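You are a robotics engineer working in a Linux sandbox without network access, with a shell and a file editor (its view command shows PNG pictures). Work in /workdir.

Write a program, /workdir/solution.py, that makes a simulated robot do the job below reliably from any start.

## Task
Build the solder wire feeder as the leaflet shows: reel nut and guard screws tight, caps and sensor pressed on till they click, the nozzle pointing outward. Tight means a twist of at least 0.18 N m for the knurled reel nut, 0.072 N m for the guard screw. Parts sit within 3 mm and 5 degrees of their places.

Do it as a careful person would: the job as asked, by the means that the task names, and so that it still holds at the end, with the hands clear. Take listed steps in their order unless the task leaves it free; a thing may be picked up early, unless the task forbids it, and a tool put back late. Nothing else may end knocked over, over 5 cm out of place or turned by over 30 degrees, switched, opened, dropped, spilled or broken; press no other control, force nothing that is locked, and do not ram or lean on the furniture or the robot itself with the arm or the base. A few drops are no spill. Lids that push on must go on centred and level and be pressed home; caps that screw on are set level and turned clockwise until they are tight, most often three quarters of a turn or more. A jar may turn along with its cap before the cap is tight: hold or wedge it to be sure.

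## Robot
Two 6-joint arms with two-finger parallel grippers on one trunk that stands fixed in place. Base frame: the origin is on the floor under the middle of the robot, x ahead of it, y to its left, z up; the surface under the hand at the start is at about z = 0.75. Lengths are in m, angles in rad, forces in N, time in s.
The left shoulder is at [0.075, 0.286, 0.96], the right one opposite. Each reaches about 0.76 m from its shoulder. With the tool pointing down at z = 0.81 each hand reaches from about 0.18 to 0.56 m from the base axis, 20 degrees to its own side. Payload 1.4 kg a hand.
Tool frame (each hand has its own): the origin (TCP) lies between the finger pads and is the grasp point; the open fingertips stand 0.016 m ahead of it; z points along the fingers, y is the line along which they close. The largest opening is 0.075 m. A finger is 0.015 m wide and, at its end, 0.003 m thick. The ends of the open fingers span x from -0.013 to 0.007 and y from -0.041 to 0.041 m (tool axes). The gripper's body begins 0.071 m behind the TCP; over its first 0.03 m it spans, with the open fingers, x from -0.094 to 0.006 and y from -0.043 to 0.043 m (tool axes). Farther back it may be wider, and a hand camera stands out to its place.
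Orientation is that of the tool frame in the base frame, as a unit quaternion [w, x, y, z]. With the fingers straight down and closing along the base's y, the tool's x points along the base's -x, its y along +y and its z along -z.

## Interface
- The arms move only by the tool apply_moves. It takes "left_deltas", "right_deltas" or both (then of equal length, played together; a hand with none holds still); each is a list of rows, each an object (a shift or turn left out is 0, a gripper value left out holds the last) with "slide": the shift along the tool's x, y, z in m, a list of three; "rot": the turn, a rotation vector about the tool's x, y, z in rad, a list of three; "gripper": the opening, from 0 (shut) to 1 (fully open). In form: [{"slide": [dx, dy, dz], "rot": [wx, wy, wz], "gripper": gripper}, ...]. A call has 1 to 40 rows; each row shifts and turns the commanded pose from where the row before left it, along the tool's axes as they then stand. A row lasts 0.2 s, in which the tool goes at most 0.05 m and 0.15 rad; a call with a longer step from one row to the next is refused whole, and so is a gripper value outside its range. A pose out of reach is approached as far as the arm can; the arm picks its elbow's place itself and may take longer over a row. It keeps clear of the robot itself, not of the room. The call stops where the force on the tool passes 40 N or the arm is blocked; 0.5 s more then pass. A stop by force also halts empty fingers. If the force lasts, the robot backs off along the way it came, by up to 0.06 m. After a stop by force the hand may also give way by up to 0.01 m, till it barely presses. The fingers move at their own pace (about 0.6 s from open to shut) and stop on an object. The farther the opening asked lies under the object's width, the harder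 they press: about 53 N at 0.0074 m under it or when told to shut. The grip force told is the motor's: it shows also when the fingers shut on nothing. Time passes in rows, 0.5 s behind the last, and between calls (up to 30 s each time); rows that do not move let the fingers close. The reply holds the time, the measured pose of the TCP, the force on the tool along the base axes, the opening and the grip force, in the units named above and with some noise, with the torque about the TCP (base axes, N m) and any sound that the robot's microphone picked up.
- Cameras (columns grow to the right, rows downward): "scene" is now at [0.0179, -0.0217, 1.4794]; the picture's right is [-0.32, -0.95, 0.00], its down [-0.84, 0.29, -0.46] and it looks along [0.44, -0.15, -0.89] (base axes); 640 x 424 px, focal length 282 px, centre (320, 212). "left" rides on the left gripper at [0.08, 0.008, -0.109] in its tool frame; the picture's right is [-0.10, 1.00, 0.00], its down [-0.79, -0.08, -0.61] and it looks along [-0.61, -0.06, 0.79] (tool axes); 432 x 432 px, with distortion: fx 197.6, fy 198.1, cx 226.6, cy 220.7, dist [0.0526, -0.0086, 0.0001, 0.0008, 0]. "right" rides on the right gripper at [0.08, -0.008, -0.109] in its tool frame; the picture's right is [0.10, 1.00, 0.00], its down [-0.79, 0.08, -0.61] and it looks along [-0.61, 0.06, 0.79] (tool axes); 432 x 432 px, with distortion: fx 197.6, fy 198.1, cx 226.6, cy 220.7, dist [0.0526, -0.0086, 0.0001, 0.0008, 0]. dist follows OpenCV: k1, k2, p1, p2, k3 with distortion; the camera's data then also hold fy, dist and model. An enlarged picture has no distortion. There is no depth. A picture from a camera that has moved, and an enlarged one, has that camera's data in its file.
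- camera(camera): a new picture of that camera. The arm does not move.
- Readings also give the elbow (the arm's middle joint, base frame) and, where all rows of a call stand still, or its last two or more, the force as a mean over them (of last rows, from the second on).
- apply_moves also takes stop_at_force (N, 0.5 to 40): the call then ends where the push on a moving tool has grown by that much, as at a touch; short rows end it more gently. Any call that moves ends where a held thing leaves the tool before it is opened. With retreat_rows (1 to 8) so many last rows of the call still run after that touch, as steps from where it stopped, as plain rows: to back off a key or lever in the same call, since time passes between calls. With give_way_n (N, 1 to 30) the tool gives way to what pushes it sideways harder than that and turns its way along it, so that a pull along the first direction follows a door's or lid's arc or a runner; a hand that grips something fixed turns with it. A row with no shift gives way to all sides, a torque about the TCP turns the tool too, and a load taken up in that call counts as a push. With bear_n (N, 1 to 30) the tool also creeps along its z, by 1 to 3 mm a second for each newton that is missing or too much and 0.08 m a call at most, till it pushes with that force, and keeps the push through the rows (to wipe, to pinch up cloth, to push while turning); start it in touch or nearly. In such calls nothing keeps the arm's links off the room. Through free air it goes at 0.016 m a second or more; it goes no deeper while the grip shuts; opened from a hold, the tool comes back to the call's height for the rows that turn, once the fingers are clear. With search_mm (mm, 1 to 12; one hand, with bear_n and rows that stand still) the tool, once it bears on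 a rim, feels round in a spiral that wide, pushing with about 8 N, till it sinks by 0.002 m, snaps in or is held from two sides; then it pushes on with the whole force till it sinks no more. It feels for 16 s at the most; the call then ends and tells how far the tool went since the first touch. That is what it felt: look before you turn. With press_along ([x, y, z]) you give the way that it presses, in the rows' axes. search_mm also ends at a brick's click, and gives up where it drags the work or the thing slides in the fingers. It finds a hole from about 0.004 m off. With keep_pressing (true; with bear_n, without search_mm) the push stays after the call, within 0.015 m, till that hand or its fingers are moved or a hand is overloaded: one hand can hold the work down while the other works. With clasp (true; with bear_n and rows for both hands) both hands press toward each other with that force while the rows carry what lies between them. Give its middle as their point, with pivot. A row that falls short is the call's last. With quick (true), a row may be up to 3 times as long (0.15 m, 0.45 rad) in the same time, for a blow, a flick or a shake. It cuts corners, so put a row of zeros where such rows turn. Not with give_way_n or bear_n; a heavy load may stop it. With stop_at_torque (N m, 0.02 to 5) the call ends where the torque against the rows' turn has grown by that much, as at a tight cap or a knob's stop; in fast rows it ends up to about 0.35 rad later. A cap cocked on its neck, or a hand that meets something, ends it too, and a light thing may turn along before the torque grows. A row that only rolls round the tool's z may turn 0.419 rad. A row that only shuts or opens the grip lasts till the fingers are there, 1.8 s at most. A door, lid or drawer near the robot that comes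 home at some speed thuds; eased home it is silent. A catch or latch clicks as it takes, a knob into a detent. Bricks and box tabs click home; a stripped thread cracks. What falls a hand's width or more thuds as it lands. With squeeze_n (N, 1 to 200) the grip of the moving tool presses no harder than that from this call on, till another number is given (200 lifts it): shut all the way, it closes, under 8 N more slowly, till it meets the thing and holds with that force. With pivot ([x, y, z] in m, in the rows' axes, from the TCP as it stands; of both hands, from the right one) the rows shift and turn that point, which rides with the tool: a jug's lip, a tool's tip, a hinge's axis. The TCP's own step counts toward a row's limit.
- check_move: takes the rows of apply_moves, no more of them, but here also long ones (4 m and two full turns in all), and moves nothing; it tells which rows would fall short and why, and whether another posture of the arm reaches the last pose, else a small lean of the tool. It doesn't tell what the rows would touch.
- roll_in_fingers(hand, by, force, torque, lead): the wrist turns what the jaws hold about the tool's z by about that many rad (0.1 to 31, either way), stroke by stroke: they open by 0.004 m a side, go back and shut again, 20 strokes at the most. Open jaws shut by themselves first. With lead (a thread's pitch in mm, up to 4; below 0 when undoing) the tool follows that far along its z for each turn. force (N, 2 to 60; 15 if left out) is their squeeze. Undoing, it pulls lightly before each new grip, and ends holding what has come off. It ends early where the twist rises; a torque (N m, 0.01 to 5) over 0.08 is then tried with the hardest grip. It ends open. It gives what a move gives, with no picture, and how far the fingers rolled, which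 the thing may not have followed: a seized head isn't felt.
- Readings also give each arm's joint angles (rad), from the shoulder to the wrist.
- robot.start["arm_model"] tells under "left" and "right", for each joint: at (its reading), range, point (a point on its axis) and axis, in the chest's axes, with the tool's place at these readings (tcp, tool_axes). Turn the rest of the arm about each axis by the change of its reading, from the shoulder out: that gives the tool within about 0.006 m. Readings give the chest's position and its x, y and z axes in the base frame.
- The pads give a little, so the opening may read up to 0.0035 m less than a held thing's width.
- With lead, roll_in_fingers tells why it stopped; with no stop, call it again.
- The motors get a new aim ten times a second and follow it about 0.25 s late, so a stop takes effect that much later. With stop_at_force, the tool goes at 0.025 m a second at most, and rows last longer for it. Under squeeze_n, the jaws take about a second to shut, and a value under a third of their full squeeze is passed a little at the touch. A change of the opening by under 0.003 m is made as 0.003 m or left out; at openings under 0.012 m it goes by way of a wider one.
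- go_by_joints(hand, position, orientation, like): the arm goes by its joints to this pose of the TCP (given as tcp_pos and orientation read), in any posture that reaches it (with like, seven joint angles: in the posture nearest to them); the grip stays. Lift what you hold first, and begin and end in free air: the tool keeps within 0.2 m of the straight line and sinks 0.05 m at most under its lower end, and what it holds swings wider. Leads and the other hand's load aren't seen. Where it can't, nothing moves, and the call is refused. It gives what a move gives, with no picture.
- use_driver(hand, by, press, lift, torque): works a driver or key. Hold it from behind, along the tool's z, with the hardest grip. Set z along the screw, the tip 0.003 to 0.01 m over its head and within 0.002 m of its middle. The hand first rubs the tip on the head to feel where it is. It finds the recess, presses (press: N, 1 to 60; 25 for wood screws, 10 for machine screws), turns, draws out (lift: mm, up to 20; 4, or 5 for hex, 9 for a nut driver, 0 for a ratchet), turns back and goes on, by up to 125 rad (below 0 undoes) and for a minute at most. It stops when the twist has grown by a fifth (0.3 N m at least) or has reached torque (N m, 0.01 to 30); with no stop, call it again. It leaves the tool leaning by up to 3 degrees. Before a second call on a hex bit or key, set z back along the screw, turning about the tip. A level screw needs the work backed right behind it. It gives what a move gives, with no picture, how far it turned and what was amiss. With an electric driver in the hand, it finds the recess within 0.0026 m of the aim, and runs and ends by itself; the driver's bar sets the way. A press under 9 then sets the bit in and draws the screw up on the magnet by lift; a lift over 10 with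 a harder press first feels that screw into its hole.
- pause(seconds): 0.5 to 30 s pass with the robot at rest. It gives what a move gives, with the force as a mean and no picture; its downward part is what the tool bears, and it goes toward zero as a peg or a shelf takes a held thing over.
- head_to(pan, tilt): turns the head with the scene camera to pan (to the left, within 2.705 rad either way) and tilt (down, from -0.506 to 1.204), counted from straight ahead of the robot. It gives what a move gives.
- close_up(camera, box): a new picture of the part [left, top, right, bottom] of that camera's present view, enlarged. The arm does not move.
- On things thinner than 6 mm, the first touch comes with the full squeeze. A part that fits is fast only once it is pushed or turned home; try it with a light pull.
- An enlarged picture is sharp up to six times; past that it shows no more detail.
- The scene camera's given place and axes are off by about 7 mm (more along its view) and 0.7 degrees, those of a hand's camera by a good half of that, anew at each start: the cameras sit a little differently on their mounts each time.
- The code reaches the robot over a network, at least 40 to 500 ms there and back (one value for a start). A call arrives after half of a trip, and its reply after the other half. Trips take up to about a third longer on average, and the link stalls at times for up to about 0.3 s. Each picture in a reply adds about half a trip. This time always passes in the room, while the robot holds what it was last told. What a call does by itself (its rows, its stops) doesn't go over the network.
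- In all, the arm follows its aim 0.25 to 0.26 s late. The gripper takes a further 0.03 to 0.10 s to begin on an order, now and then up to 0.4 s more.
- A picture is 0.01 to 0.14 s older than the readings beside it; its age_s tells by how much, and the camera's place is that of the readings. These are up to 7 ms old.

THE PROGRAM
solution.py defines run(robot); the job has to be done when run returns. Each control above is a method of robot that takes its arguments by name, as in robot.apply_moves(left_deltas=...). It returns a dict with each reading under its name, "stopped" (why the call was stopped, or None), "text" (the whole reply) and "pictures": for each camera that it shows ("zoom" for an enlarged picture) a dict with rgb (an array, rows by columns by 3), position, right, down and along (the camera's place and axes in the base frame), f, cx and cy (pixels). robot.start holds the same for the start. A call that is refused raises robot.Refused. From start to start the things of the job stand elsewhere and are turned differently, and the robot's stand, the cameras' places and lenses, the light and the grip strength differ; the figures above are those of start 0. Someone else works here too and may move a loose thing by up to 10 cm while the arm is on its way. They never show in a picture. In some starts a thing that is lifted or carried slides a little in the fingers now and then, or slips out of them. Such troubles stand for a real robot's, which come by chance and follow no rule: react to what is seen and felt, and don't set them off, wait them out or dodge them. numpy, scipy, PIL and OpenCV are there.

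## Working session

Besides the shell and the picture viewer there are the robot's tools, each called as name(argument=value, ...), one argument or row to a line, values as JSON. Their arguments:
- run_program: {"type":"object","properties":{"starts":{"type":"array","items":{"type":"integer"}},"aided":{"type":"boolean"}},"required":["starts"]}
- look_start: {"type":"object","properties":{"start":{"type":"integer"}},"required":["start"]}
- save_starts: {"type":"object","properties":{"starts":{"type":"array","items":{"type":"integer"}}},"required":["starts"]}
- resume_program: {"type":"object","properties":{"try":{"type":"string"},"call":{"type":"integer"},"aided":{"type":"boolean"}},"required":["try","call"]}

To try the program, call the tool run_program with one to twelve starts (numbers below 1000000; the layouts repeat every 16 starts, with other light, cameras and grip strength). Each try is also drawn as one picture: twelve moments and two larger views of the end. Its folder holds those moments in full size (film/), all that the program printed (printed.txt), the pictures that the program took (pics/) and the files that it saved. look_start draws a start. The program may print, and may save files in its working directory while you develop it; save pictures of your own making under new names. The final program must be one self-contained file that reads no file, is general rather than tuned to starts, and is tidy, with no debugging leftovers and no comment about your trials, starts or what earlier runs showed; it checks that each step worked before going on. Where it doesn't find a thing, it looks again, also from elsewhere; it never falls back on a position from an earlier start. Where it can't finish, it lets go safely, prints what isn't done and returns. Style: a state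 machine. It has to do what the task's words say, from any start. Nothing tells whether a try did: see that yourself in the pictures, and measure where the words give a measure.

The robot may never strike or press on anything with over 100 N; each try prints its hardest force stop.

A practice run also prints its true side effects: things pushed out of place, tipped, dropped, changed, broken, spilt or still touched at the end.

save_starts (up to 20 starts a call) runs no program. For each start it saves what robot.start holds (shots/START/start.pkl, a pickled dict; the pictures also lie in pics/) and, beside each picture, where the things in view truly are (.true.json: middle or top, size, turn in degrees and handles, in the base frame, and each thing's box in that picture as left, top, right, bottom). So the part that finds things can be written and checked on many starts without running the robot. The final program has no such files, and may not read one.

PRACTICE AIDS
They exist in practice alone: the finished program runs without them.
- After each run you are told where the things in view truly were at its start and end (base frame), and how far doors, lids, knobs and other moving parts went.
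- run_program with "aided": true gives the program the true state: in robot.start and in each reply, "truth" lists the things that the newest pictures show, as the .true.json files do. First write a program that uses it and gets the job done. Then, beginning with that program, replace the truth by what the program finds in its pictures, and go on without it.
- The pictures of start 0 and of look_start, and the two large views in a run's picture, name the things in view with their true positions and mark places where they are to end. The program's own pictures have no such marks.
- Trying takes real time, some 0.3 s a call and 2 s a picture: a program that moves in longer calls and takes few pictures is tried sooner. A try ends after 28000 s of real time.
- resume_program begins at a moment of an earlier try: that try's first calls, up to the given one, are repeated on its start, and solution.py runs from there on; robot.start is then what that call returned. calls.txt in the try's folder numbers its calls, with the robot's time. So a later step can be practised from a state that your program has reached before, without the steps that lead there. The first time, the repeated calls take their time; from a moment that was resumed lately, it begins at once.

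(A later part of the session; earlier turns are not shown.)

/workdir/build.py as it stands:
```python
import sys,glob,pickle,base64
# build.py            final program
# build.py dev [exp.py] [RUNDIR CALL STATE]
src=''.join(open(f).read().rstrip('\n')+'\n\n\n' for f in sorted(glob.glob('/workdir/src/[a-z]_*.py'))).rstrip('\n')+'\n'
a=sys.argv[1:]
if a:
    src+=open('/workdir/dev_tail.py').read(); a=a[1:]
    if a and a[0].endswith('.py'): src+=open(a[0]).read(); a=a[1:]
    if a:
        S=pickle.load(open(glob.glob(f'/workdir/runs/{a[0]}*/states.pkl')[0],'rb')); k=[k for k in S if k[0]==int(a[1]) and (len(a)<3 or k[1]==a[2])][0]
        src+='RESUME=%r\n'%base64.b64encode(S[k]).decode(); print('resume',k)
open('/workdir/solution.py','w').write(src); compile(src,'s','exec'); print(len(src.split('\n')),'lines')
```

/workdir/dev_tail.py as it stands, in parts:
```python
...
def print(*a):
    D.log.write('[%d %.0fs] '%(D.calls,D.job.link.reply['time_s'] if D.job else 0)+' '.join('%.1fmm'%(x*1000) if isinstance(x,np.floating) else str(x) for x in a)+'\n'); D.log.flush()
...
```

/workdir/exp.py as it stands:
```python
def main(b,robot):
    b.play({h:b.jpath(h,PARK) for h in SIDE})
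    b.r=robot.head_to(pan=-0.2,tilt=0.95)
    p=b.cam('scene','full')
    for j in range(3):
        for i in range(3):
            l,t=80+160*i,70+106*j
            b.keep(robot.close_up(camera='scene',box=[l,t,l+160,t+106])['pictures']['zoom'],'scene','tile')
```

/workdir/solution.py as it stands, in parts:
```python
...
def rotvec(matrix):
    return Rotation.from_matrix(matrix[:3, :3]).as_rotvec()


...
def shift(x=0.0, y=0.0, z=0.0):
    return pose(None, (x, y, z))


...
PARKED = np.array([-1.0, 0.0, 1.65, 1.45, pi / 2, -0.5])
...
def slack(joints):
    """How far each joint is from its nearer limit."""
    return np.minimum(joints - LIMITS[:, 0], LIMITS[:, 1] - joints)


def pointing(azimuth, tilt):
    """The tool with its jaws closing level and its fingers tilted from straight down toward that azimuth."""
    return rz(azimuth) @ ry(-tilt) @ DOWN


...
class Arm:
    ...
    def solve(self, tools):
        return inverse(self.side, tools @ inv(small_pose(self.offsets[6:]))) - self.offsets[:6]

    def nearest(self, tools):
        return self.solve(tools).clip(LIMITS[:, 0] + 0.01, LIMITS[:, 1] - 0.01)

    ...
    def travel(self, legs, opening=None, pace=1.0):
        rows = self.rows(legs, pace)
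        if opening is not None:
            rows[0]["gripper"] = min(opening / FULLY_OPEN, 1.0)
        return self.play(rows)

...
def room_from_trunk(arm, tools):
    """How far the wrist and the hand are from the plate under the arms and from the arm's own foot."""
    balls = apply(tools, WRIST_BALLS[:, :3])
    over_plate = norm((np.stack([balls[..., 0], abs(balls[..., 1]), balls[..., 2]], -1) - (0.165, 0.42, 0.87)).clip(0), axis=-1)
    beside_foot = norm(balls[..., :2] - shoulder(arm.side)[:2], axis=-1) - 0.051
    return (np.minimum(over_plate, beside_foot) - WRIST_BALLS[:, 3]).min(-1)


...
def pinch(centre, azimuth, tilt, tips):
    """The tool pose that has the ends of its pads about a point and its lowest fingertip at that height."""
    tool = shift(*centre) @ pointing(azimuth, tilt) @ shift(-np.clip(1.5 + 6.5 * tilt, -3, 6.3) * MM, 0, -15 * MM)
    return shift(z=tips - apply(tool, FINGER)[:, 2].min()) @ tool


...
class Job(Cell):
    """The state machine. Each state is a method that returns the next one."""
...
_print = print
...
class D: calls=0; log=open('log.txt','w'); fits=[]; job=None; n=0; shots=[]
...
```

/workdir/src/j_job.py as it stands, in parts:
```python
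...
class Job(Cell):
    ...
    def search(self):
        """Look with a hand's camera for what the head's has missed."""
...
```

```bash
cd /workdir && cat src/j_job.py; cat dev_tail.py; cat ed.py
```

```text
# ---------------------------------------------------------------- the job

class Job(Cell):
    """The state machine. Each state is a method that returns the next one."""

    def __init__(self, robot):
        super().__init__(robot)
        self.todo, self.tries, self.barred, self.trouble = list(STEPS), Counter(), [], None
        self.picture = self.found = self.hiding = self.last_seen = None
        self.arm = self.part = self.move = self.turning = self.target = self.sighted = None

    def advance(self, state):
        try:
            return state()
        except Stuck as trouble:
            if self.trouble:
                return self.report
            self.trouble = trouble
            return self.give_up

    @property
    def step(self):
        return self.todo[0]

    def attempt(self, failure, most):
        """Count a try at something within the present step, and tell which one it is."""
        self.tries[len(self.todo), failure] += 1
        if self.tries[len(self.todo), failure] > most:
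            raise Stuck(failure.format(self.step.kind.name))
        return self.tries[len(self.todo), failure]

    def wanted(self):
        """How many parts of each kind have to be lying about."""
        kinds = Counter(step.kind for step in dict.fromkeys(self.todo) if step not in self.fitted)
        return kinds - Counter(arm.holding for arm in self.arms)

    def missing(self):
        return self.wanted() - Counter(part.kind for part in self.loose)

    def planner(self, part):
        relief = self.relief(part)
        spots = free_spots(relief, self.bench, part.kind.shape.radius)
        return Planner(self.arms, relief, part.kind, self.step.goals(self.chassis), self.step.rise, spots)

    def still_holds(self):
        return self.arm.width > self.move.width - 4 * MM

    def carry(self, goal):
        """Carry the held part to that pose and see how it sits in the fingers; false if it has gone."""
        if self.still_holds():
            self.go(self.arm, goal @ inv(self.arm.held))
        if self.still_holds():
            self.sight_held(self.arm)
        return self.still_holds()

    def let_go(self, rise):
        arm = self.arm
        arm.glide(arm.tool, trust=0.0)
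        arm.grip(self.move.opening)
        arm.holding = None
        arm.glide(shift(z=rise) @ arm.tool)

    # ---- states: finding out where things are

    def begin(self):
        rows = {arm.name + "_deltas": arm.rows([np.linspace(arm.joints, PARKED, 30)]) for arm in self.arms}
        count = max(map(len, rows.values()))
        self.link("apply_moves", **{key: some + [{}] * (count - len(some)) for key, some in rows.items()})
        self.link("head_to", **HEAD)
        for arm in self.arms:
            arm.aim = arm.read
            if not (arm.find_camera() or arm.find_camera()):
                raise Stuck("a hand's camera doesn't show its fingers")
        return self.survey

    def survey(self):
        """Take the whole bench in from the head, and find the chassis there."""
        self.attempt("the chassis or the {} isn't found", 8)
        for arm in self.arms:
            self.park(arm)
        self.picture = self.scene_picture()
        coarse, fine = self.from_above(self.picture)
        self.bench = bench_outline(fine, self.level)
        if self.stand is None:
            stand = find_tool_stand(coarse, fine, self.level)
            self.stand = stand.pose if stand and stand.quality > 0.4 else None
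        before = None if self.hiding is None else self.chassis
        found = find_chassis(coarse, fine, self.level, self.assembly(), self.on_bench(), before)
        if found.quality < 0.55:
            return self.survey
        if before is not None and np.less(gap(found.pose, before), (0.006, 0.03)).all():
            return self.take_stock
        self.found = found.pose
        self.calibration.place_chassis(found.pose, 0.012, 0.02)
        unknown = fine.cover([self.bench]) & ~fine.green & ~fine.mask(self.things(), 8)
        self.clutter = slabs_of_clutter(fine, unknown, self.level)
        return self.calibrate if before is None else self.take_stock

    def calibrate(self):
        """See the chassis from several postures of each arm, which shows how arms and head are really set."""
        deck = apply(self.chassis, rectangle(200, 80, DECK + 8) * MM)
        for arm in self.arms:
            earlier = []
            for _ in range(6):
                goal, _ = self.vantage(arm, deck, earlier)
                if goal is None or len(earlier) == 3:
                    break
                self.go(arm, goal)
                if self.sight_chassis(arm, apply(self.chassis, CHASSIS.cloud), 0.02 if earlier else 0.045) is not None:
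                    earlier.append(arm.joints)
            if not earlier:
                return self.survey
        self.scene_fix = self.chassis @ inv(self.found) @ self.scene_fix
        if self.stand is not None:
            self.stand = self.chassis @ inv(self.found) @ self.stand
        return self.take_stock

    def take_stock(self):
        """Find the loose parts in the head's picture; known ones that it doesn't show are kept in mind."""
        _, view = self.from_above(self.picture)
        known, self.loose, self.picture, self.bench = self.loose, [], None, bench_outline(view, self.level)
        found, left = find_parts(view, list(self.wanted()), self.bench, self.things())
        for part in [Part(kind, frame) for _, kind, frame in found] + known:
            if self.missing()[part.kind] and all(norm(part.middle - other.middle) > 0.012 for other in self.loose):
                self.loose.append(part)
        self.clutter = slabs_of_clutter(view, left, self.level)
        points, odds = self.hiding_places(view, left)
        if self.last_seen is not None:
            odds *= 1 + 20 * np.exp(-(norm(points[:, :2] - self.last_seen[:2], axis=1) / 0.1) ** 2)
        self.hiding = points, odds
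        return self.search

    def search(self):
        """Look with a hand's camera for what the head's has missed."""
        points, odds = self.hiding
        if not self.missing() or any(arm.holding for arm in self.arms) or not (odds > 0.02).any():
            return self.choose
        sample = points[self.random.choice(len(points), 300, p=odds / odds.sum())]
        close = norm(sample[:, None] - sample, axis=-1) < 0.07
        sample = sample[close[close.sum(1).argmax()]][:40]
        (goal, shown), arm = max(((self.vantage(arm, sample), arm) for arm in self.arms), key=lambda one: one[0][1].sum())
        odds[norm(points[:, None] - sample, axis=-1).min(1) < 0.015] *= 0.4
        if not shown.any():
            return self.search
        self.go(arm, goal)
        view = arm.look(sample[shown], 0.025)
        patch = circle(0.26, self.level, sample[shown].mean(0), 12)
        found, _ = find_parts(view, list(self.missing()), patch, arm.in_hand() + self.things())
        for score, kind, frame in found:
            if self.missing()[kind] and score > 0.5:
                self.loose.append(Part(kind, frame))
        seen = view.holds(view.pixel(points), 25) & (norm(points - patch.mean(0), axis=1) < 0.12)
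        for shape, frame, _ in arm.in_hand() + self.things():
            seen[seen] = ~shape.hides(apply(inv(frame), view.eye), apply(inv(frame), points[seen]), 3 * MM)
        odds[seen] *= 0.02
        return self.search

    # ---- states: bringing a part to its place

    def choose(self):
        if not self.todo:
            return self.finish
        if self.step in self.fitted:
            return self.fasten
        if self.arm and self.arm.holding:
            return self.replan
        plans = [(self.planner(part).plan(part.pose, self.barred), part) for part in self.loose
                 if part.kind is self.step.kind]
        if not plans:
            return self.survey
        self.move, self.part = min(plans, key=lambda plan: plan[0].cost)
        if self.move.cost == np.inf:
            self.attempt("the {} can't be reached", 2)
            return self.survey
        self.arm = self.move.arm
        return self.pick

    def pick(self):
        self.attempt("the {} can't be picked up", 20)
        part, move, arm, expected = self.part, self.move, self.arm, self.part.pose
        if not self.go(arm, shift(z=PICK_RISE) @ part.pose @ move.grip, move.opening):
            return self.miss
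        if not self.sight_part(arm, part, 0.012):
            self.barred.append((arm, part.pose @ move.grip))
            self.loose.remove(part)
            self.last_seen = part.middle
            return self.survey
        distance, angle = gap(expected, part.pose)
        if angle > 0.2 or distance > 0.003 and self.relief(part).cost(
                arm, (shift(z=2 * MM) @ part.pose @ move.grip)[None], move.opening, 0.0)[0] > move.cost + 1:
            return self.choose
        if not arm.settle(shift(z=0.007) @ part.pose @ move.grip, 1.5 * MM, 3 * MM, 2):
            return self.miss
        if part.kind is SCREW:
            there = self.feel_for(arm, part, move.grip)
        else:
            there = arm.settle(part.pose @ move.grip, 1.2 * MM, 0.7 * MM)
        if not there or abs(arm.grip(0, squeeze_n=200) - move.width + MM) > 2.5 * MM:
            return self.miss
        arm.holding, arm.held = part.kind, inv(move.grip)
        arm.held[[0, 2], 3] = (inv(arm.tool) @ part.pose)[[0, 2], 3]
        self.loose.remove(part)
        arm.glide(shift(z=PICK_RISE) @ arm.tool)
        return self.hover if move.rest is None else self.stage

    def miss(self):
        """Back away from a grip that didn't work out, and prefer others from now on."""
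        self.barred.append((self.arm, self.part.pose @ self.move.grip))
        self.let_go(PICK_RISE)
        return self.choose

    def lost(self):
        self.arm.holding, self.last_seen = None, self.arm.tool[:3, 3]
        return self.survey

    def replan(self):
        """The part has slid in the fingers or the chassis has moved: go on from there, if the hand can."""
        move = self.planner(self.part).mount_as_held(self.move)
        if move.cost == np.inf:
            return self.set_aside
        self.move = move
        return self.hover

    def set_aside(self):
        self.attempt("the {} can't be put down", 8)
        move = self.planner(self.part).put_down(self.move, self.part.pose[2, :3])
        if move.cost == np.inf:
            raise Stuck("there is no room to put the %s down" % self.part.kind.name)
        self.move = move
        return self.stage

    def stage(self):
        """Set the part down on the bench, to take it anew."""
        arm, move = self.arm, self.move
        if not self.carry(shift(z=0.02) @ move.goal):
            return self.lost
        if np.greater(gap(inv(arm.held), move.grip), (0.005, 0.12)).any():
            return self.set_aside
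        arm.glide(shift(z=0.007) @ move.goal @ inv(arm.held))
        arm.touch_down()
        print("put", delta(arm.tool @ arm.held, move.goal), arm.reading("ft_force"))
        self.let_go(PICK_RISE)
        self.loose.append(Part(self.part.kind, move.rest))
        return self.finish if self.trouble else self.choose

    def hover(self):
        """Hold the part over its place and look at both."""
        self.attempt("the {} can't be brought over its place", 20)
        arm, step, move = self.arm, self.step, self.move
        self.target = inv(self.chassis) @ move.goal
        if not self.carry(shift(z=step.rise) @ move.goal):
            return self.lost
        self.sighted = self.sight_place(arm, step)
        if self.sighted is None:
            return self.survey
        needed = self.sighted @ self.target @ inv(arm.held)
        return self.replan if np.greater(gap(needed, move.goal @ move.grip), (0.005, 0.08)).any() else self.insert

    def insert(self):
        arm, step, clicks = self.arm, self.step, self.link.clicks
        tries = self.attempt("the {} won't go on", 9)

        def tool(height):
            return shift(z=height - step.release) @ self.sighted @ self.target @ inv(arm.held)

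        def height():
            print("  at", delta(arm.tool, tool(step.release)), arm.reading("ft_force"))
            return arm.tool[2, 3] - tool(0)[2, 3]

        arm.settle(tool(step.entry + 2.5 * MM), 0.6 * MM, 1.5 * MM, 4)
        arm.glide(tool(max(step.entry - 8 * MM, step.release - 3 * MM)), 0.07, 0.0)
        now = height()
        if now > step.entry - 2 * MM and self.still_holds():
            arm.press(9, search_mm=3)
            now = height()
        if step.release + 2.5 * MM < now < step.entry - 2 * MM:
            arm.glide(shift(z=step.release - 3 * MM - now) @ arm.tool, 0.2, 0.0)
            now = height()
        for force in (12, 18, 24, 30) if step.clicks and now < step.entry - MM else ():
            if self.link.clicks == clicks:
                arm.press(force)
                now = height()
        seated = self.link.clicks > clicks if step.clicks else now < step.release + 2.5 * MM
        if not seated and self.still_holds():
            arm.glide(shift(z=step.release + step.rise - now) @ arm.tool, 0.3)
            return self.hover if tries % 3 else self.set_aside
        self.let_go(step.rise + 0.008)
        self.fitted[step] = self.target
        return self.check

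    def check(self):
        """See that the part sits where it should by now."""
        step, arm, shape = self.step, self.arm, self.step.kind.shape
        chassis = self.sight_place(arm, step)
        place = (self.sighted if chassis is None else chassis) @ self.fitted[step]
        view = arm.look(apply(place, shape.cloud), 0.012)
        rises = np.arange(-6 if step.pitch else 0, 11, 2) * MM
        fit = fit_on_axis(view, shape, place, rises, [arm.jaws()] + self.things(step))
        print("   seated %.2f" % fit.quality, delta(fit.pose, place))
        keep_view("check", view, pose=fit.pose, q=fit.quality, **fit.args)
        self.todo.pop(0)
        return self.choose

    # ---- states: tightening

    def fasten(self):
        """Bring the open fingers round a screw's head or the nut."""
        self.attempt("the {} can't be gripped to turn it", 6)
        step, relief = self.step, self.relief(self.step)
        point, width = step.place(self.chassis, step.floor)[:3, 3], step.kind.holds[0][1]
        turning = max((Turning(arm, relief, point, width, tilt) for arm, tilt in product(self.arms, TILTS)),
                      key=lambda one: one.worth)
        if turning.worth == -np.inf:
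            raise Stuck("the %s can't be reached to turn it" % step.kind.name)
        self.turning, self.arm, arm = turning, turning.arm, turning.arm
        print("  turning", arm.name, round(degrees(turning.span)), tilt_of(turning.tool))
        self.go(arm, turning.at(0, 0.03), turning.opening)
        self.sighted = self.sight_place(arm, step)
        if self.sighted is None:
            return self.survey
        turning.point = step.place(self.sighted, step.floor)[:3, 3]
        if norm(turning.point - point) > 0.006:
            return self.fasten
        arm.settle(turning.at(0, 0.007), 1.2 * MM, 2 * MM)
        if step.kind is SCREW:
            floor = arm.touch_down()
            print("  floor", floor - turning.point[2], arm.reading("ft_force"))
            turning.point[2] = floor + 1.2 * MM
            arm.glide(turning.at(0, 2.5 * MM))
        return self.stroke

    def stroke(self):
        """Turn clockwise once: briskly while it runs free, slowly and with the full grip once it is snug."""
        step, turning, arm = self.step, self.turning, self.arm
        self.attempt("the {} won't come tight", 12 + int(24 * pi / turning.span))
        arm.settle(turning.at(0), 1.0 * MM, 0.5 * MM)
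        if abs(arm.grip(0, squeeze_n=200 if turning.snug else step.squeeze) - turning.width + MM) > 2 * MM:
            arm.grip(turning.opening)
            arm.glide(turning.at(0, 0.03))
            return self.fasten
        span, pace, share = (min(turning.span, 0.9), 0.2, 1.0) if turning.snug else (turning.span, 0.9, 0.6)
        sink = 0.5 * MM + step.pitch * span / (2 * pi)
        arm.play(arm.rows([turning.arc((0, span), (0, -sink))], pace), 0.0, stop_at_torque=share * step.torque)
        angle, resists = turning.angle(), "torque" in (self.link.reply["stopped"] or "")
        turning.done += angle
        print("  turned %.0f of %.0f" % (degrees(angle), degrees(turning.done)), resists, "w%.1f" % (arm.width * 1000),
              (arm.tool - turning.at(angle))[:3, 3] * 1000, arm.reading("ft_force"), arm.reading("torque") * 100)
        tight, turning.snug = turning.snug and resists, resists
        legs = [turning.arc((angle, angle), (0, 4 * MM)), turning.arc((angle, 0), (4 * MM, 4 * MM))]
        arm.play([{"gripper": turning.opening / FULLY_OPEN}] + arm.rows(legs))
        if not tight:
            return self.stroke
        arm.glide(turning.at(0, 0.03))
        self.fitted[step] = shift(z=step.seat - step.release) @ self.fitted[step]
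        return self.check

    # ---- states: the end

    def give_up(self):
        return self.set_aside if self.arm and self.arm.holding else self.finish

    def finish(self):
        for arm in self.arms:
            self.park(arm)
        return self.report

    def report(self):
        if self.todo:
            undone = [("tighten the " if step in self.fitted or step in self.todo[:k] else "fit the ") + step.kind.name
                      for k, step in enumerate(self.todo)]
            print(f"Stopped: {self.trouble}. Not done: {', '.join(undone)}.")
        else:
            print("The feeder is built.")


def run(robot):
    job = Job(robot)
    state = job.begin
    while state:
        state = job.advance(state)


# ================================================================ DEV
import pickle, io, base64, time, traceback, os, zlib
np.set_printoptions(precision=1, suppress=True, linewidth=200)
_print = print
KINDS = DISC, COLLAR, NUT, PINCH_ROLLER, DRIVE_ROLLER, REEL, CAP, INLET, NOZZLE, SENSOR, GUARD, SCREW
_carrying=Shape.carrying
def _carry(self,things):
    w=_carrying(self,things); w.load=[([k.shape for k in KINDS].index(s),p.tolist()) for s,p in things]; return w
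Shape.carrying=_carry
class D: calls=0; log=open('log.txt','w'); fits=[]; job=None; n=0; shots=[]
def print(*a):
    D.log.write('[%d %.0fs] '%(D.calls,D.job.link.reply['time_s'] if D.job else 0)+' '.join('%.1fmm'%(x*1000) if isinstance(x,np.floating) else str(x) for x in a)+'\n'); D.log.flush()
def _names():
    return {**{id(k):('kind',i) for i,k in enumerate(KINDS)},**{id(k):('step',i) for i,k in enumerate(STEPS)},**{id(k.shape):('shape',i) for i,k in enumerate(KINDS)},id(CHASSIS):('g','CHASSIS'),id(TOOL_STAND):('g','TOOL_STAND'),id(DECK_PLATE):('g','DECK_PLATE'),
            **{id(v):('g',k) for k,v in globals().items() if isinstance(v,type) and v.__module__==__name__}}
def dumps(obj,robot=None):
    names=_names()
    class P(pickle.Pickler):
        def persistent_id(self,o):
            if robot is not None and o is robot: return ('robot',0)
            if type(o) is Shape and hasattr(o,'load'): return ('asm',o.load)
            if type(o) is Shape and id(o) not in names: return ('jaws',getattr(o,'width',75))
            return names.get(id(o))
    f=io.BytesIO(); P(f).dump(obj); return f.getvalue()
def loads(b,robot=None):
    class U(pickle.Unpickler):
        def persistent_load(self,p):
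            t,i=p
            return robot if t=='robot' else KINDS[i] if t=='kind' else STEPS[i] if t=='step' else KINDS[i].shape if t=='shape' else jaws_shape(i) if t=='jaws' else CHASSIS.carrying([(KINDS[k].shape,np.array(p)) for k,p in i]) if t=='asm' else globals()[i]
    return U(io.BytesIO(b)).load()
_js=jaws_shape
def jaws_shape(w):
    s=_js(w); s.width=w; return s
_call=Link.__call__
def _logged(self,control,**a):
    D.calls+=1
    r=_call(self,control,**a)
    extra=[l for l in r['text'].split('\n') if not any(l.startswith(p) for p in ('time_s','left_','right_','chest','head pan','left joints allow','right joints allow'))]
    if control not in('close_up','camera') and (r['stopped'] or extra) and 'torque grew' not in (r['stopped'] or ''): print('  ',control,{k:v for k,v in a.items() if 'deltas' not in k and k!='press_along'},'->',(' | '.join(extra) or r['stopped']).replace('; the commanded pose is now the measured one','')[:400])
    if 'truth' in r: D.truth=r['truth']
    return r
Link.__call__=_logged
_look=Arm.look
def _looked(self,*a,**k):
    p=self.read; v=_look(self,*a,**k)
    v.tag=D.calls; v.tool=self.tool; v.width=self.width; return v
Arm.look=_looked
def keep_view(name,view,**data):
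    if not hasattr(view,'tag'): return
    f='v%03d'%view.tag
    if not os.path.exists(f+'.jpg'): cv2.imwrite(f+'.jpg',np.uint8(view.rgb)[...,::-1],[cv2.IMWRITE_JPEG_QUALITY,98,cv2.IMWRITE_JPEG_SAMPLING_FACTOR,cv2.IMWRITE_JPEG_SAMPLING_FACTOR_444])
    D.shots.append(dict(data,name=name,tag=view.tag,f=view.f,cx=view.centre[0]+.5,cy=view.centre[1]+.5,camera=view.camera,tool=view.tool,width=view.width))
def delta(a,b,m=np.zeros(3),ax=np.eye(3)): return '%s %s'%((apply(a,m)-apply(b,m))@ax*1000,degrees(rotvec(a@inv(b)))@ax)
_fl=fit_lying
def fit_lying(view,kind,frame,span,others,*a,**k):
    s,T=_fl(view,kind,frame,span,others,*a,**k)
    if hasattr(view,'tag') and view.size[0]==432:
        print('   lying',kind.name,'%.2f'%s,delta(kind.nearest_turn(T,frame),frame,kind.shape.middle)); keep_view('lying',view,kind=kind,shape=kind.shape,start=frame,pose=T,others=others,q=s)
    return s,T
_fh=fit_held
def fit_held(view,kind,expected,tool,others,*a,**k):
    F=_fh(view,kind,expected,tool,others,*a,**k)
    print('   held',kind.name,'%.2f w%.1f'%(F.quality,view.width*1000),delta(F.pose,expected,kind.shape.middle,tool[:3,:3])); keep_view('held',view,kind=kind,shape=kind.shape,start=expected,pose=F.pose,others=others,q=F.quality)
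    return F
_Fi=Fit.__init__
def _fi(self,views,shape,start,leeway,others=(),*a,**k):
    _Fi(self,views,shape,start,leeway,others,*a,**k); self.view=views[0]; self.args=dict(shape=shape,start=start,others=others); D.last=self
Fit.__init__=_fi
_learn=Calibration.learn
def _learned(self,arm,fit):
    print('   chassis',arm.name,'%.2f %d'%(fit.quality,fit.length),delta(fit.pose,self.chassis(),apply(inv(fit.pose),arm.tool[:3,3])))
    keep_view('chassis',fit.view,pose=fit.pose,q=fit.quality,**fit.args); _learn(self,arm,fit)
Calibration.learn=_learned
_sc=Cell.sight_chassis
def _sighted(self,*a,**k):
    r=_sc(self,*a,**k)
    if r is None: F=D.last; print('   chassis NOT SEEN %.2f %d'%(F.quality,F.length)); keep_view('nochassis',F.view,pose=F.pose,q=F.quality,**F.args)
    return r
Cell.sight_chassis=_sighted
_settle=Arm.settle
def _settled(self,goal,*a,**k):
    c=D.calls; r=_settle(self,goal,*a,**k); (r and D.calls-c<4) or print('   settle',D.calls-c,r,delta(self.tool,goal)); return r
Arm.settle=_settled
def tilt_of(T): return round(degrees(np.arctan2(-T[2,0],-T[2,2])))
RESUME=None; SKIP=True; D.troubles=[]
Link.clicks=0
def hook(job,state): return state
def run(robot):
    if RESUME:
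        D.calls,name,job=loads(zlib.decompress(base64.b64decode(RESUME)),robot); job.link.reply={**job.link.reply,**robot.start}; state=getattr(job,name)
    else: job=Job(robot); state=job.begin
    D.job=job; states={}; t0=time.time()
    try:
        while state:
            state=hook(job,state)
            if not state: break
            name=state.__name__; txt=''
            if name=='pick': m=job.move; txt='%s %s cost %.1f %s tilt %d>%d %s'%(job.part.kind.name,job.part.pose[:3,3]*1000,m.cost,m.arm.name,tilt_of(job.part.pose@m.grip),tilt_of(m.goal@m.grip),'mount' if m.rest is None else 'stage %s'%(m.rest[:2,3]*1000))
            if name not in('stroke','choose'): print(name.upper(),txt)
            if getattr(job,'picture',None) is None:
                keep=job.link.reply; job.link.reply={k:v for k,v in keep.items() if k not in('pictures','truth','arm_model')}; states[D.calls,name]=zlib.compress(dumps((D.calls,name,job),robot)); job.link.reply=keep
            state=job.advance(state)
            if state and state.__name__=='give_up': print('TROUBLE',job.trouble); D.troubles.append(str(job.trouble))
            if state and state.__name__=='finish' and job.trouble and SKIP and job.todo and len(D.troubles)<4 and job.hiding is not None:
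                job.trouble=None; s=job.todo.pop(0); job.todo=[t for t in job.todo if t is not s]; state=job.choose
            if name in('take_stock','search'): print('   stock',len(job.loose),'missing',[k.name for k in job.missing()])
    except Exception as e:
        print(traceback.format_exc()); _print('ERROR',repr(e))
    finally:
        open('views.pkl','wb').write(dumps(D.shots)); pickle.dump(states,open('states.pkl','wb'))
        _print(D.troubles,'left',len(job.todo),'calls',D.calls,'sim %.0fs real %.0fs'%(job.link.reply['time_s'],time.time()-t0))
def sub(f,a,b):
    f='/workdir/src/'+f+'.py' if '.' not in f else f
    s=open(f).read(); assert s.count(a)==1,(f,s.count(a),a); open(f,'w').write(s.replace(a,b))
def between(f,a,b,new):
    f='/workdir/src/'+f+'.py' if '.' not in f else f
    s=open(f).read(); assert s.count(a)==1,(f,s.count(a),a); i=s.index(a); j=len(s) if b is None else s.index(b,i+len(a)); open(f,'w').write(s[:i]+new+s[j:])
```

```bash
cd /workdir && cat t29.py; cat t28.py; cat t18.py; cat show.py
```

```text
from t18 import *
w=W[32]; a=arms[0]; c=np.array([.1993,-.1904,.7575])
C=w['chassis']; print(C[:3,3],degrees(heading(C[:,0])))
rel=Relief(.75,slabs_of([(CHASSIS,C)]+[(K[n],T) if 0 else (K[n].shape,T) for n,T in w['parts'] if n!='pinch roller'])+w['clutter'])
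relT=Relief(.75,slabs_of([(TRUNK,TRUNK_POSE)]))
for tilt in (-30,-20,-10,0,10,20,30,40):
    row=[]
    for az in range(-100,181,20):
        T=pinch(c,radians(az),radians(tilt),.7525)[None]; s=slack(a.solve(T))[0]; cl=room_from_trunk(a,T)[0]
        row.append('q%d  '%s.argmin() if s.min()<.03 else '%4d'%(cl*1000)+''.join(ch if r.hit(apply(T,p),m)[0] else '' for ch,r,p,m in (('f',rel,fingers(.03),1),('b',rel,BODY,6),('F',relT,fingers(.03),1),('B',relT,BODY,6))))
    print('%3d'%tilt,' '.join('%-7s'%r for r in row))
print(range(-100,181,20))
s=View(dict(R.start['pictures']['scene']),camera_pose(R.start['pictures']['scene']))
from t18 import *
ims=[]
def why(rel,arm,T,w,rise):
    s=np.maximum(strain(arm,T),strain(arm,shift(z=rise)@T))==np.inf
    f=np.array([rel.hit(apply(t,fingers(x+2*FINGER_GAP)),1) for t,x in zip(T,w)]); b=rel.hit(apply(T,BODY),6); l=rel.hit(limb_points(arm,arm.solve(T)),6)
    c=Counter('s' if a else ('f'*int(ff)+'b'*int(bb)+'l'*int(ll) or 'ok') for a,ff,bb,ll in zip(s,f,b,l)); return dict(c)
for st in map(int,sys.argv[1:]) if sys.argv[1:] else W:
    w=W[st]; C=w['chassis']; loose=[[K[n],T] for n,T in w['parts']]; fixed=[(CHASSIS,C),(TOOL_STAND,w['stand']),(TRUNK,TRUNK_POSE)]
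    for step in dict.fromkeys(STEPS):
        c=[p for p in loose if p[0] is step.kind]
        if not c: continue
        p=c[0]
        rel=Relief(.75,slabs_of(fixed+[(k.shape,T) for k,T in loose if T is not p[1]])+w['clutter'])
        P=Planner(arms,rel,step.kind,step.goals(C),step.rise,free_spots(rel,w['bench'],step.kind.shape.radius)); p[1]=rel.grounded(p[0].shape,p[1]); m=P.plan(p[1])
        if m.cost==np.inf:
            t0=time.time(); P.relief=Relief(.75,slabs_of(fixed+[(k.shape,T) for k,T in loose])+w['clutter']); m=P.snatch(p[1]); P.relief=rel
            print('SNATCH %.1f %.0fs'%(m.cost,time.time()-t0), '' if m.arm is None else (desc(m.arm,p[1]@m.askew),degrees(gap(m.askew,m.grip)[1]),m.width,(p[1]@m.askew)[:3,1],p[1][:3,2]))
            g=Grips(step.kind,step.kind.rests_from(p[1][2,:3])[0])
            print(st,step.kind.name,p[1][:3,3]*1000,[why(rel,a,p[1]@g.poses,g.widths,PICK_RISE) for a in arms],'mount',[int(sum(m.cost<9 for m in P.mounting(a,g))) for a in arms])
            h=rel.layers[1]; im=cv2.applyColorMap(np.uint8(np.sqrt(((h-.75)/.25).clip(0,1))*255),cv2.COLORMAP_VIRIDIS)[...,::-1].copy()
            for s in p[0].shape.corners: cv2.polylines(im,[cv2.convexHull(np.int32((apply(p[1],s)[:,:2]-rel.CORNER)*1000)[:,::-1].copy())],True,(255,60,60),2)
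            i,j=np.int32((p[1][:2,3]-rel.CORNER)*1000); im=im[max(i-140,0):i+140,max(j-140,0):j+140][::-1,::-1].copy(); cv2.putText(im,'%d %s'%(st,step.kind.name),(4,16),0,.55,(255,255,255),2); ims.append(im)
        loose=[q for q in loose if q is not p]; fixed.append((step.kind.shape,step.place(C,step.release)))
sheet(ims,5)
from dv import *
import time,sys
W=pickle.load(open('tmp/worlds.pkl','rb')); K={k.name:k for k in KINDS}
class R: start=pickle.load(open('shots/15/start.pkl','rb'))
L=Link(R); arms=[Arm(L,h,Calibration()) for h in SIDES]
def desc(arm,T): 
    q=arm.solve(T); return '%s t%d r%d'%(arm.name[0],round(degrees(np.arctan2(-T[2,0],-T[2,2]))),degrees(q[5]))
if __name__=='__main__':
  for st in map(int,sys.argv[1:]) if sys.argv[1:] else W:
    w=W[st]; C=w['chassis']; loose=[[K[n],T] for n,T in w['parts']]; fixed=[(CHASSIS,C),(TOOL_STAND,w['stand']),(TRUNK,TRUNK_POSE)]; out=[]; done={}; t0=time.time()
    for step in STEPS:
        if step in done:
            rel=Relief(.75,slabs_of([f for f in fixed if f is not done[step]]+[(k.shape,T) for k,T in loose])+w['clutter'])
            t=max((Turning(a,rel,step.place(C,step.floor)[:3,3],step.kind.holds[0][1],tl) for a,tl in product(arms,TILTS)),key=lambda o:o.worth)
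            out.append('turn %s%d t%d'%(t.arm.name[0],degrees(t.span),round(degrees(np.arctan2(-t.tool[2,0],-t.tool[2,2]))))); continue
        c=[p for p in loose if p[0] is step.kind]
        if not c: out.append(step.kind.name+' MISSING'); continue
        p=c[0]; txt=''
        for n in range(4):
            rel=Relief(.75,slabs_of(fixed+[(k.shape,T) for k,T in loose if T is not p[1]])+w['clutter'])
            p[1]=rel.grounded(p[0].shape,p[1]); m=Planner(arms,rel,step.kind,step.goals(C),step.rise,free_spots(rel,w['bench'],step.kind.shape.radius)).plan(p[1])
            if m.cost==np.inf: txt+=' NO PLAN'; break
            txt+=' [%.1f %s>%s]'%(m.cost,desc(m.arm,p[1]@m.grip),desc(m.arm,m.goal@m.grip)[2:])
            if m.rest is None: break
            p[1]=m.rest
        loose=[q for q in loose if q is not p]; fixed.append((step.kind.shape,step.place(C,step.release))); done[step]=fixed[-1]
        if n or m.cost>3 or sys.argv[1:]: out.append(step.kind.name[-6:]+txt)
    print(st,'%.0fs'%(time.time()-t0),'; '.join(out))
from dv import *
# show.py RUN [from-to | tags.. | names..]
S=shots(sys.argv[1]); a=sys.argv[2:]
def ok(s): return not a or any(x==s['name'] or x==str(s['tag']) or ('-' in x and int(x.split('-')[0])<=s['tag']<=int(x.split('-')[1])) for x in a)
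S=[s for s in S if ok(s)][:30]; n=len(S)
sheet([draw(s['view'],[(s['shape'],s['pose'])],others=s['others'],text='%d %s %.2f'%(s['tag'],s['name'],s['q'])) for s in S],min(n,3) if n<7 else 4 if n<13 else 6,scale=1 if n<7 else .85 if n<13 else .7)
```

look_start(
  start=32,
)

```text
time_s: 0.0
left_tcp_pos: [0.2636, 0.071, 0.986]
left_orientation: [0.0, 0.003, 1.0, -0.004]
left_ft_force: [-0.4, 0.6, 0.1]
left_torque: [0.01, 0.0, 0.02]
left_gripper_width: 0.075
left_grip_force: 0.0
left_joint angles: [0.744, 0.246, 0.0, 1.524, 1.367, 1.566, 0.738]
left_elbow: [0.122, 0.2429, 1.216]
right_tcp_pos: [0.3307, -0.2162, 0.9859]
right_orientation: [0.002, -0.001, 1.0, 0.003]
right_ft_force: [-0.5, 0.1, 0.5]
right_torque: [0.01, 0.01, 0.03]
right_gripper_width: 0.075
right_grip_force: 0.1
right_joint angles: [0.26, 0.201, 0.0, 1.58, 1.358, 1.567, 0.257]
right_elbow: [0.1299, -0.2811, 1.219]
chest position: [-0.0001, 0.0, 0.9599]
chest axes: [[1.0, -0.0004, 0.0], [0.0004, 1.0, 0.0], [0.0, 0.0, 1.0]]
head pan, tilt: [-0.48, 1.112]
pictures: runs/019_start32/pics/000_scene.png, runs/019_start32/pics/000_right.png, runs/019_start32/pics/000_left.png
```

View /workdir/runs/019_start32/pics/000_scene.png

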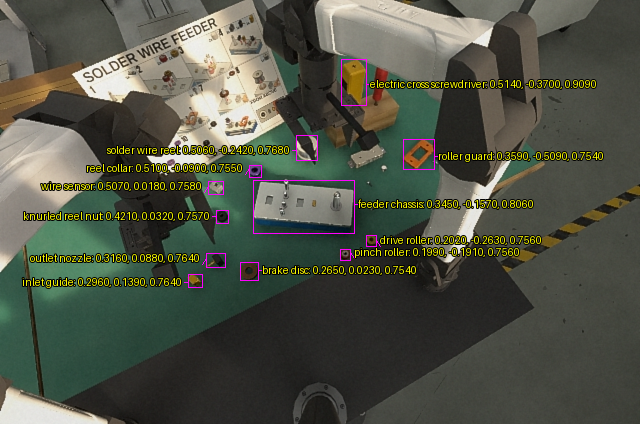

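```bash
cd /workdir && export OMP_NUM_THREADS=1 && python t29.py; ls runs/010_start32 runs/010_start32/pics | head -40
```

```text
[ 0.34 -0.16  0.75] 57.00000000000001
-30  -86FB   -48F    -13fb    15fb    25fb    28fb    25fb    15fb   -13     -48F    -86FB  -102FB  -102FB  -102FB  q2     
-20  -82FB   -51F    -22fb     1fb    17fb    18fb    17fb     1fb   -22     -51F    -82FB   -96FB   -96FB   -96FB  q2     
-10  -72FB   -51FB   -30fFB  -12fbB   -1fbB    2fbB   -1fB   -12B    -30FB   -51FB   -72FB   -82FB   -82FB   -82FB  q5     
  0 q5       -51FB   -38FB   -27bB   -19B    -17bB   -19B    -27B    -38FB   -51FB   -63FB   -71FB   -73FB   -73FB  q5     
 10 q5       -50FB   -45FB   -40FB   -37B    -36B    -37B    -40FB   -45FB   -50FB   -55FB   -59FB   -62FB  q5      q5     
 20 q5      q5       -52FB   -53FB   -54FB   -54B    -54FB   -53FB   -52FB   -51FB   -50FB   -49FB   -48FB  q5      q5     
 30 q5      q5       -62FB   -65FB   -66FB   -67B   q2      q2      q2       -56FB   -49FB   -41FB  q5      q5      q5     
 40 q5      q5      q5       -74FB   -74FB  q2      q2      q2      q2      q2       -50FB   -34FB  q5      q5      q5     
range(-100, 181, 20)
runs/010_start32:
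calls.txt
film
film.png
pics
printed.txt
shots.pkl
solution.py

runs/010_start32/pics:
000_left.json
000_left.png
000_right.json
000_right.png
000_scene.json
000_scene.png
003_scene.json
003_scene.png
004_zoom.json
004_zoom.png
005_zoom.json
005_zoom.png
006_zoom.json
006_zoom.png
007_zoom.json
007_zoom.png
008_zoom.json
008_zoom.png
009_zoom.json
009_zoom.png
010_zoom.json
010_zoom.png
011_zoom.json
011_zoom.png
013_zoom.json
013_zoom.png
```

```bash
cd /workdir && export OMP_NUM_THREADS=1 && grep -l check_move runs/*/solution.py | head; grep -h -i -m3 "trunk\|itself" runs/0*/printed.txt runs/0*/log.txt | cut -c1-300 | sort | uniq | head -20
cat > exp_cm.py <<'EOF'
def run(robot):
    job=Job(robot); D.job=job
    rows = {arm.name + "_deltas": arm.rows([np.linspace(arm.joints, PARKED, 30)]) for arm in job.arms}
    count = max(map(len, rows.values()))
    job.link("apply_moves", **{key: some + [{}] * (count - len(some)) for key, some in rows.items()})
    out=[]
    for a in job.arms:
        a.aim=a.read
        top=shift(.27,-.19 if a.name=='right' else -.1,.98)@pointing(0 if a.name=='right' else -.9,0)
        a.travel([np.linspace(a.joints,a.nearest(top),20)])
        for tilt in (-30,-20,-10,0,10,20,35):
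            for az in (range(-100,141,20) if a.name=='right' else range(-160,61,20)):
                T=pinch(np.array([.1993,-.1904,.7575]),radians(az),radians(tilt),.7525)
                if slack(a.solve(T)).min()<0.02: continue
                rows=[]; cur=a.aim
                for G in [shift(z=h)@T for h in (.14,.1,.08,.06,.04,.03,.02,.01,0)]:
                    s=inv(cur)@G; cur=G; rows.append({"slide":s[:3,3].tolist(),"rot":rotvec(s).tolist()})
                r=robot.check_move(**{a.name+'_deltas':rows})
                out.append((a.name,tilt,az,float(room_from_trunk(a,T[None])[0]),r['text']))
        a.travel([np.linspace(a.joints,PARKED,20)])
    pickle.dump(out,open('cm.pkl','wb')); _print(len(out))
EOF
python build.py dev exp_cm.py
```

```text
runs/005_start1/solution.py
runs/014_start13/solution.py
2109 lines
```

run_program(
  starts=[32],
)

```text
start 32: the program ran to its end; ended at 67 s after 128 calls; force stops 0; side effects: none; picture: runs/020_start32/film.png
truly, at the start (base frame, m): feeder chassis middle [0.345, -0.157, 0.806], turned 57.0 degrees; brake disc middle [0.265, 0.023, 0.754], turned 34.0 degrees; solder wire reel middle [0.506, -0.242, 0.768], turned 106.0 degrees; reel collar middle [0.51, -0.09, 0.755], turned -80.0 degrees; drive roller middle [0.202, -0.263, 0.756], turned 149.0 degrees; pinch roller middle [0.199, -0.191, 0.756], turned 81.0 degrees; inlet guide middle [0.296, 0.139, 0.764], turned -72.0 degrees; outlet nozzle middle [0.316, 0.088, 0.764], turned 99.0 degrees; roller guard middle [0.359, -0.509, 0.754], turned -161.0 degrees; knurled reel nut middle [0.421, 0.032, 0.757], turned 78.0 degrees; roller cap middle [0.277, -0.313, 0.755], turned 87.0 degrees; roller cap middle [0.362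, -0.398, 0.755], turned 100.0 degrees; wire sensor middle [0.507, 0.018, 0.758], turned 120.0 degrees; guard screw middle [0.318, -0.531, 0.753], turned 127.0 degrees; guard screw middle [0.338, -0.341, 0.753], turned 145.0 degrees; electric cross screwdriver middle [0.514, -0.37, 0.909], turned -90.0 degrees
truly, at the end (base frame, m): feeder chassis middle [0.345, -0.157, 0.806], turned 57.0 degrees; brake disc middle [0.265, 0.023, 0.754], turned 34.0 degrees; solder wire reel middle [0.506, -0.242, 0.768], turned 106.0 degrees; drive roller middle [0.202, -0.263, 0.756], turned 149.0 degrees; pinch roller middle [0.199, -0.191, 0.756], turned 81.0 degrees; inlet guide middle [0.296, 0.139, 0.764], turned -72.0 degrees; outlet nozzle middle [0.316, 0.088, 0.764], turned 99.0 degrees; roller guard middle [0.359, -0.509, 0.754], turned -161.0 degrees; knurled reel nut middle [0.421, 0.032, 0.757], turned 78.0 degrees; roller cap middle [0.277, -0.313, 0.755], turned 87.0 degrees; roller cap middle [0.362, -0.398, 0.755], turned 100.0 degrees; wire sensor middle [0.507, 0.018, 0.758], turned 120.0 degrees; guard screw middle [0.318, -0.531, 0.753], turned 127.0 degrees; guard screw middle [0.338, -0.341, 0.753], turned 145.0 degrees; electric cross screwdriver middle [0.514, -0.37, 0.909], turned -90.0 degrees; way bar (green end pushed in: it drives in; red: o middle [0.509, -0.37, 0.858], slid to 0.005 (shut -0.005, open 0.005)
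truly, parts that move: way bar (green end pushed in: it drives in; red: o slides from -5 (shut) to 5 (open) mm: 5 at the start, 5 to 5 on the way, 5 at the end
123
```

```bash
cd /workdir && python - <<'EOF'
import pickle,re
o=pickle.load(open('runs/020_start32/cm.pkl','rb'))
seen=set()
for n,t,az,c,txt in o:
    k=re.sub(r'[-\d.]+','#',txt)
    if k not in seen: seen.add(k); print(n,t,az,round(c*1000),txt[:500]); print()
EOF
```

```text
right -30 -100 -87 right hand would fall short: row 2, 3, 4, 5, 6, 7, 8, 9 (row 2: the arm would meet the robot's body; short by 0.006 m and 0.0 rad; no clear posture reaches the last pose from here)

right -30 -80 -49 right hand would fall short: row 2, 3, 4, 5, 6, 7, 8, 9 (row 2: the arm would meet the robot's body; short by 0.009 m and 0.0 rad; no clear posture reaches the last pose from here; it does with the tool turned by [-0.087, 0.454, 0.262] rad about the base axes)

right -30 -40 16 every row is in reach

right -30 140 -102 right hand would fall short: row 3, 4, 5, 6, 7, 8, 9 (row 3: the arm would meet the robot's body; short by 0.021 m and 0.0 rad; no clear posture reaches the last pose from here)

right -20 -100 -82 right hand would fall short: row 1, 2, 3, 4, 5, 6, 7, 8, 9 (row 1: the arm would meet the robot's body; short by 0.005 m and 0.087 rad; no clear posture reaches the last pose from here)

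right -10 -40 -13 right hand would fall short: row 5, 6, 7, 8, 9 (row 5: the arm would meet the robot's body; short by 0.008 m and 0.0 rad; no clear posture reaches the last pose from here; it does with the tool turned by [-0.192, 0.157, 0.052] rad about the base axes)

right 0 -40 -27 right hand would fall short: row 4, 5, 6, 7, 8, 9 (row 4: the arm would meet the robot's body; short by 0.009 m and 0.0 rad; no clear posture reaches the last pose from here; it does with the tool turned by [-0.209, 0.175, 0.0] rad about the base axes)

right 10 -20 -38 right hand would fall short: row 6, 7, 8, 9 (row 6: the arm would meet the robot's body; short by 0.007 m and 0.0 rad; no clear posture reaches the last pose from here; it does with the tool turned by [-0.105, 0.244, -0.035] rad about the base axes)

right 10 0 -37 right hand would fall short: row 8, 9 (row 8: the arm would meet the robot's body; short by 0.008 m and 0.0 rad; no clear posture reaches the last pose from here; it does with the tool turned by [-0.175, 0.192, -0.035] rad about the base axes)

right 20 -40 -54 right hand would fall short: row 3, 4, 5, 6, 7, 8, 9 (row 3: the arm would meet the robot's body; short by 0.007 m and 0.0 rad; no clear posture reaches the last pose from here; it does with the tool turned by [-0.035, 0.506, -0.122] rad about the base axes)

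right 20 20 -54 right hand would fall short: row 1, 2, 3, 4, 5, 6, 7, 8, 9 (row 1: the arm would meet the robot's body; short by 0.006 m and 0.035 rad; no clear posture reaches the last pose from here; it does with the tool turned by [-0.454, 0.227, -0.122] rad about the base axes)

right 35 -20 -70 right hand would fall short: row 4, 5, 6, 7, 8, 9 (row 4: the arm would meet the robot's body; short by 0.016 m and 0.0 rad; no clear posture reaches the last pose from here)

left -30 20 26 left hand would fall short: row 1, 2, 3, 4, 5 (row 1: joint 4 at its end (1 is at the shoulder); short by 0.101 m and 1.379 rad; another posture of the arm reaches the last pose)

left -30 40 16 left hand would fall short: row 1 (row 1: joint 4 at its end (1 is at the shoulder); short by 0.101 m and 1.693 rad; another posture of the arm reaches the last pose)

left -20 20 17 left hand would fall short: row 1, 2, 3 (row 1: joint 4 at its end (1 is at the shoulder); short by 0.103 m and 1.326 rad; another posture of the arm reaches the last pose)

left -10 -160 -83 left hand would fall short: row 1, 2, 3, 4, 5, 6, 7, 8, 9 (row 1: joint 4 at its end (1 is at the shoulder); short by 0.11 m and 1.902 rad; no clear posture reaches the last pose from here)

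left 0 -160 -74 left hand would fall short: row 1, 4, 5, 6, 7, 8, 9 (row 1: joint 4 at its end (1 is at the shoulder); short by 0.108 m and 1.885 rad; no clear posture reaches the last pose from here)

left 0 40 -27 left hand would fall short: row 1, 5, 6, 7, 8, 9 (row 1: joint 4 at its end (1 is at the shoulder); short by 0.105 m and 1.588 rad; no clear posture reaches the last pose from here; it does with the tool turned by [-0.175, 0.192, 0.0] rad about the base axes)

left 10 -140 -62 left hand would fall short: row 1, 3, 4, 5, 6, 7, 8, 9 (row 1: joint 4 at its end (1 is at the shoulder); short by 0.082 m and 1.169 rad; no clear posture reaches the last pose from here)

left 10 -60 -45 left hand would fall short: row 1, 3, 4, 5, 6, 7, 8, 9 (row 1: joint 4 at its end (1 is at the shoulder); short by 0.084 m and 0.122 rad; no clear posture reaches the last pose from here; it does with the tool turned by [-0.262, 0.454, -0.087] rad about the base axes)

left 10 -20 -38 left hand would fall short: row 1, 7 (row 1: joint 4 at its end (1 is at the shoulder); short by 0.071 m and 0.367 rad; no clear posture reaches the last pose from here; it does with the tool turned by [-0.105, 0.244, -0.035] rad about the base axes)

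left 10 20 -38 left hand would fall short: row 1, 7, 8, 9 (row 1: joint 4 at its end (1 is at the shoulder); short by 0.059 m and 0.698 rad; no clear posture reaches the last pose from here; it does with the tool turned by [-0.227, 0.105, -0.035] rad about the base axes)

left 20 -140 -49 left hand would fall short: row 3, 4, 5, 6, 7, 8, 9 (row 3: the arm would meet the robot's body; short by 0.004 m and 0.0 rad; no clear posture reaches the last pose from here)

left 20 -120 -50 left hand would fall short: row 3, 4, 5, 6, 7, 8, 9 (row 3: the arm would meet the robot's body; short by 0.019 m and 0.0 rad; no clear posture reaches the last pose from here; it does with the tool turned by [-0.14, 0.489, -0.122] rad about the base axes)

left 20 -100 -51 left hand would fall short: row 2, 3, 4, 5, 6, 7, 8, 9 (row 2: the arm would meet the robot's body; short by 0.004 m and 0.0 rad; no clear posture reaches the last pose from here)

left 20 -40 -54 left hand would fall short: row 4, 5, 6, 7, 8, 9 (row 4: the arm would meet the robot's body; short by 0.014 m and 0.0 rad; no clear posture reaches the last pose from here; it does with the tool turned by [-0.035, 0.506, -0.122] rad about the base axes)

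left 20 -20 -54 left hand would fall short: row 5, 6, 7, 8, 9 (row 5: the arm would meet the robot's body; short by 0.012 m and 0.0 rad; no clear posture reaches the last pose from here; it does with the tool turned by [-0.105, 0.227, -0.07] rad about the base axes)

left 20 20 -54 left hand would fall short: row 1, 2, 5, 6, 7, 8, 9 (row 1: joint 4 at its end (1 is at the shoulder); short by 0.034 m and 0.367 rad; no clear posture reaches the last pose from here; it does with the tool turned by [-0.087, 0.244, 0.0] rad about the base axes)

left 35 -40 -70 left hand would fall short: row 4, 5, 6, 7, 8, 9 (row 4: the arm would meet the robot's body; short by 0.021 m and 0.0 rad; no clear posture reaches the last pose from here)
```

```bash
cd /workdir && python - <<'EOF'
import pickle,re,collections
o=pickle.load(open('runs/020_start32/cm.pkl','rb'))
T=collections.defaultdict(list)
for n,t,az,c,txt in o:
    m=re.search(r'row ([\d, ]+) \(',txt); rows=[int(x) for x in m.group(1).split(',')] if m else []
    h=(140,100,80,60,40,30,20,10,0)
    bad=[h[r-1] for r in rows if all(k in rows for k in range(r,10))]
    T[n,t].append('%d:%d/%s'%(az,c*1000,max(bad) if bad else 'ok'))
for k,v in T.items(): print(k,' '.join(v))
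EOF
```

```text
('right', -30) -100:-86/100 -80:-48/100 -60:-13/100 -40:15/ok -20:25/ok 0:28/ok 20:25/ok 40:15/ok 60:-13/100 80:-48/100 100:-86/100 120:-102/100 140:-102/80
('right', -20) -100:-82/140 -80:-51/100 -60:-22/100 -40:1/ok -20:17/ok 0:18/ok 20:17/ok 40:1/ok 60:-22/100 80:-51/100 100:-82/100 120:-96/100 140:-96/80
('right', -10) -100:-72/140 -80:-51/100 -60:-30/100 -40:-12/40 -20:-1/ok 0:2/ok 20:-1/ok 40:-12/40 60:-30/100 80:-51/100 100:-72/100 120:-82/100 140:-82/80
('right', 0) -80:-51/100 -60:-38/100 -40:-27/60 -20:-19/ok 0:-17/ok 20:-19/ok 40:-27/60 60:-38/100 80:-51/100 100:-63/100 120:-71/100 140:-73/80
('right', 10) -80:-50/100 -60:-45/100 -40:-40/60 -20:-37/30 0:-36/10 20:-37/100 40:-40/100 60:-45/100 80:-50/100 100:-55/100 120:-59/100 140:-62/80
('right', 20) -60:-52/100 -40:-53/80 -20:-54/40 0:-54/40 20:-54/140 40:-53/140 60:-52/100 80:-51/100 100:-50/100 120:-49/80 140:-48/80
('right', 35) -40:-70/80 -20:-70/60 0:-70/80 80:-60/100 100:-49/100 120:-38/80
('left', -30) 20:25/ok 40:15/ok
('left', -20) 20:17/ok 40:1/ok
('left', -10) -160:-82/140 20:-1/ok 40:-12/ok
('left', 0) -160:-73/60 -140:-73/140 0:-17/ok 20:-19/ok 40:-27/40
('left', 10) -160:-63/60 -140:-62/80 -120:-59/140 -100:-55/80 -80:-50/80 -60:-45/80 -40:-40/60 -20:-37/ok 0:-36/ok 20:-37/20 40:-40/60
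('left', 20) -160:-48/40 -140:-48/80 -120:-49/80 -100:-50/100 -80:-51/100 -60:-52/80 -40:-53/60 -20:-54/40 0:-54/20 20:-54/40
('left', 35) -160:-21/20 -140:-27/60 -120:-38/80 -100:-49/100 -80:-60/80 -60:-67/80 -40:-70/60 -20:-70/60 0:-70/60 20:-70/140
```

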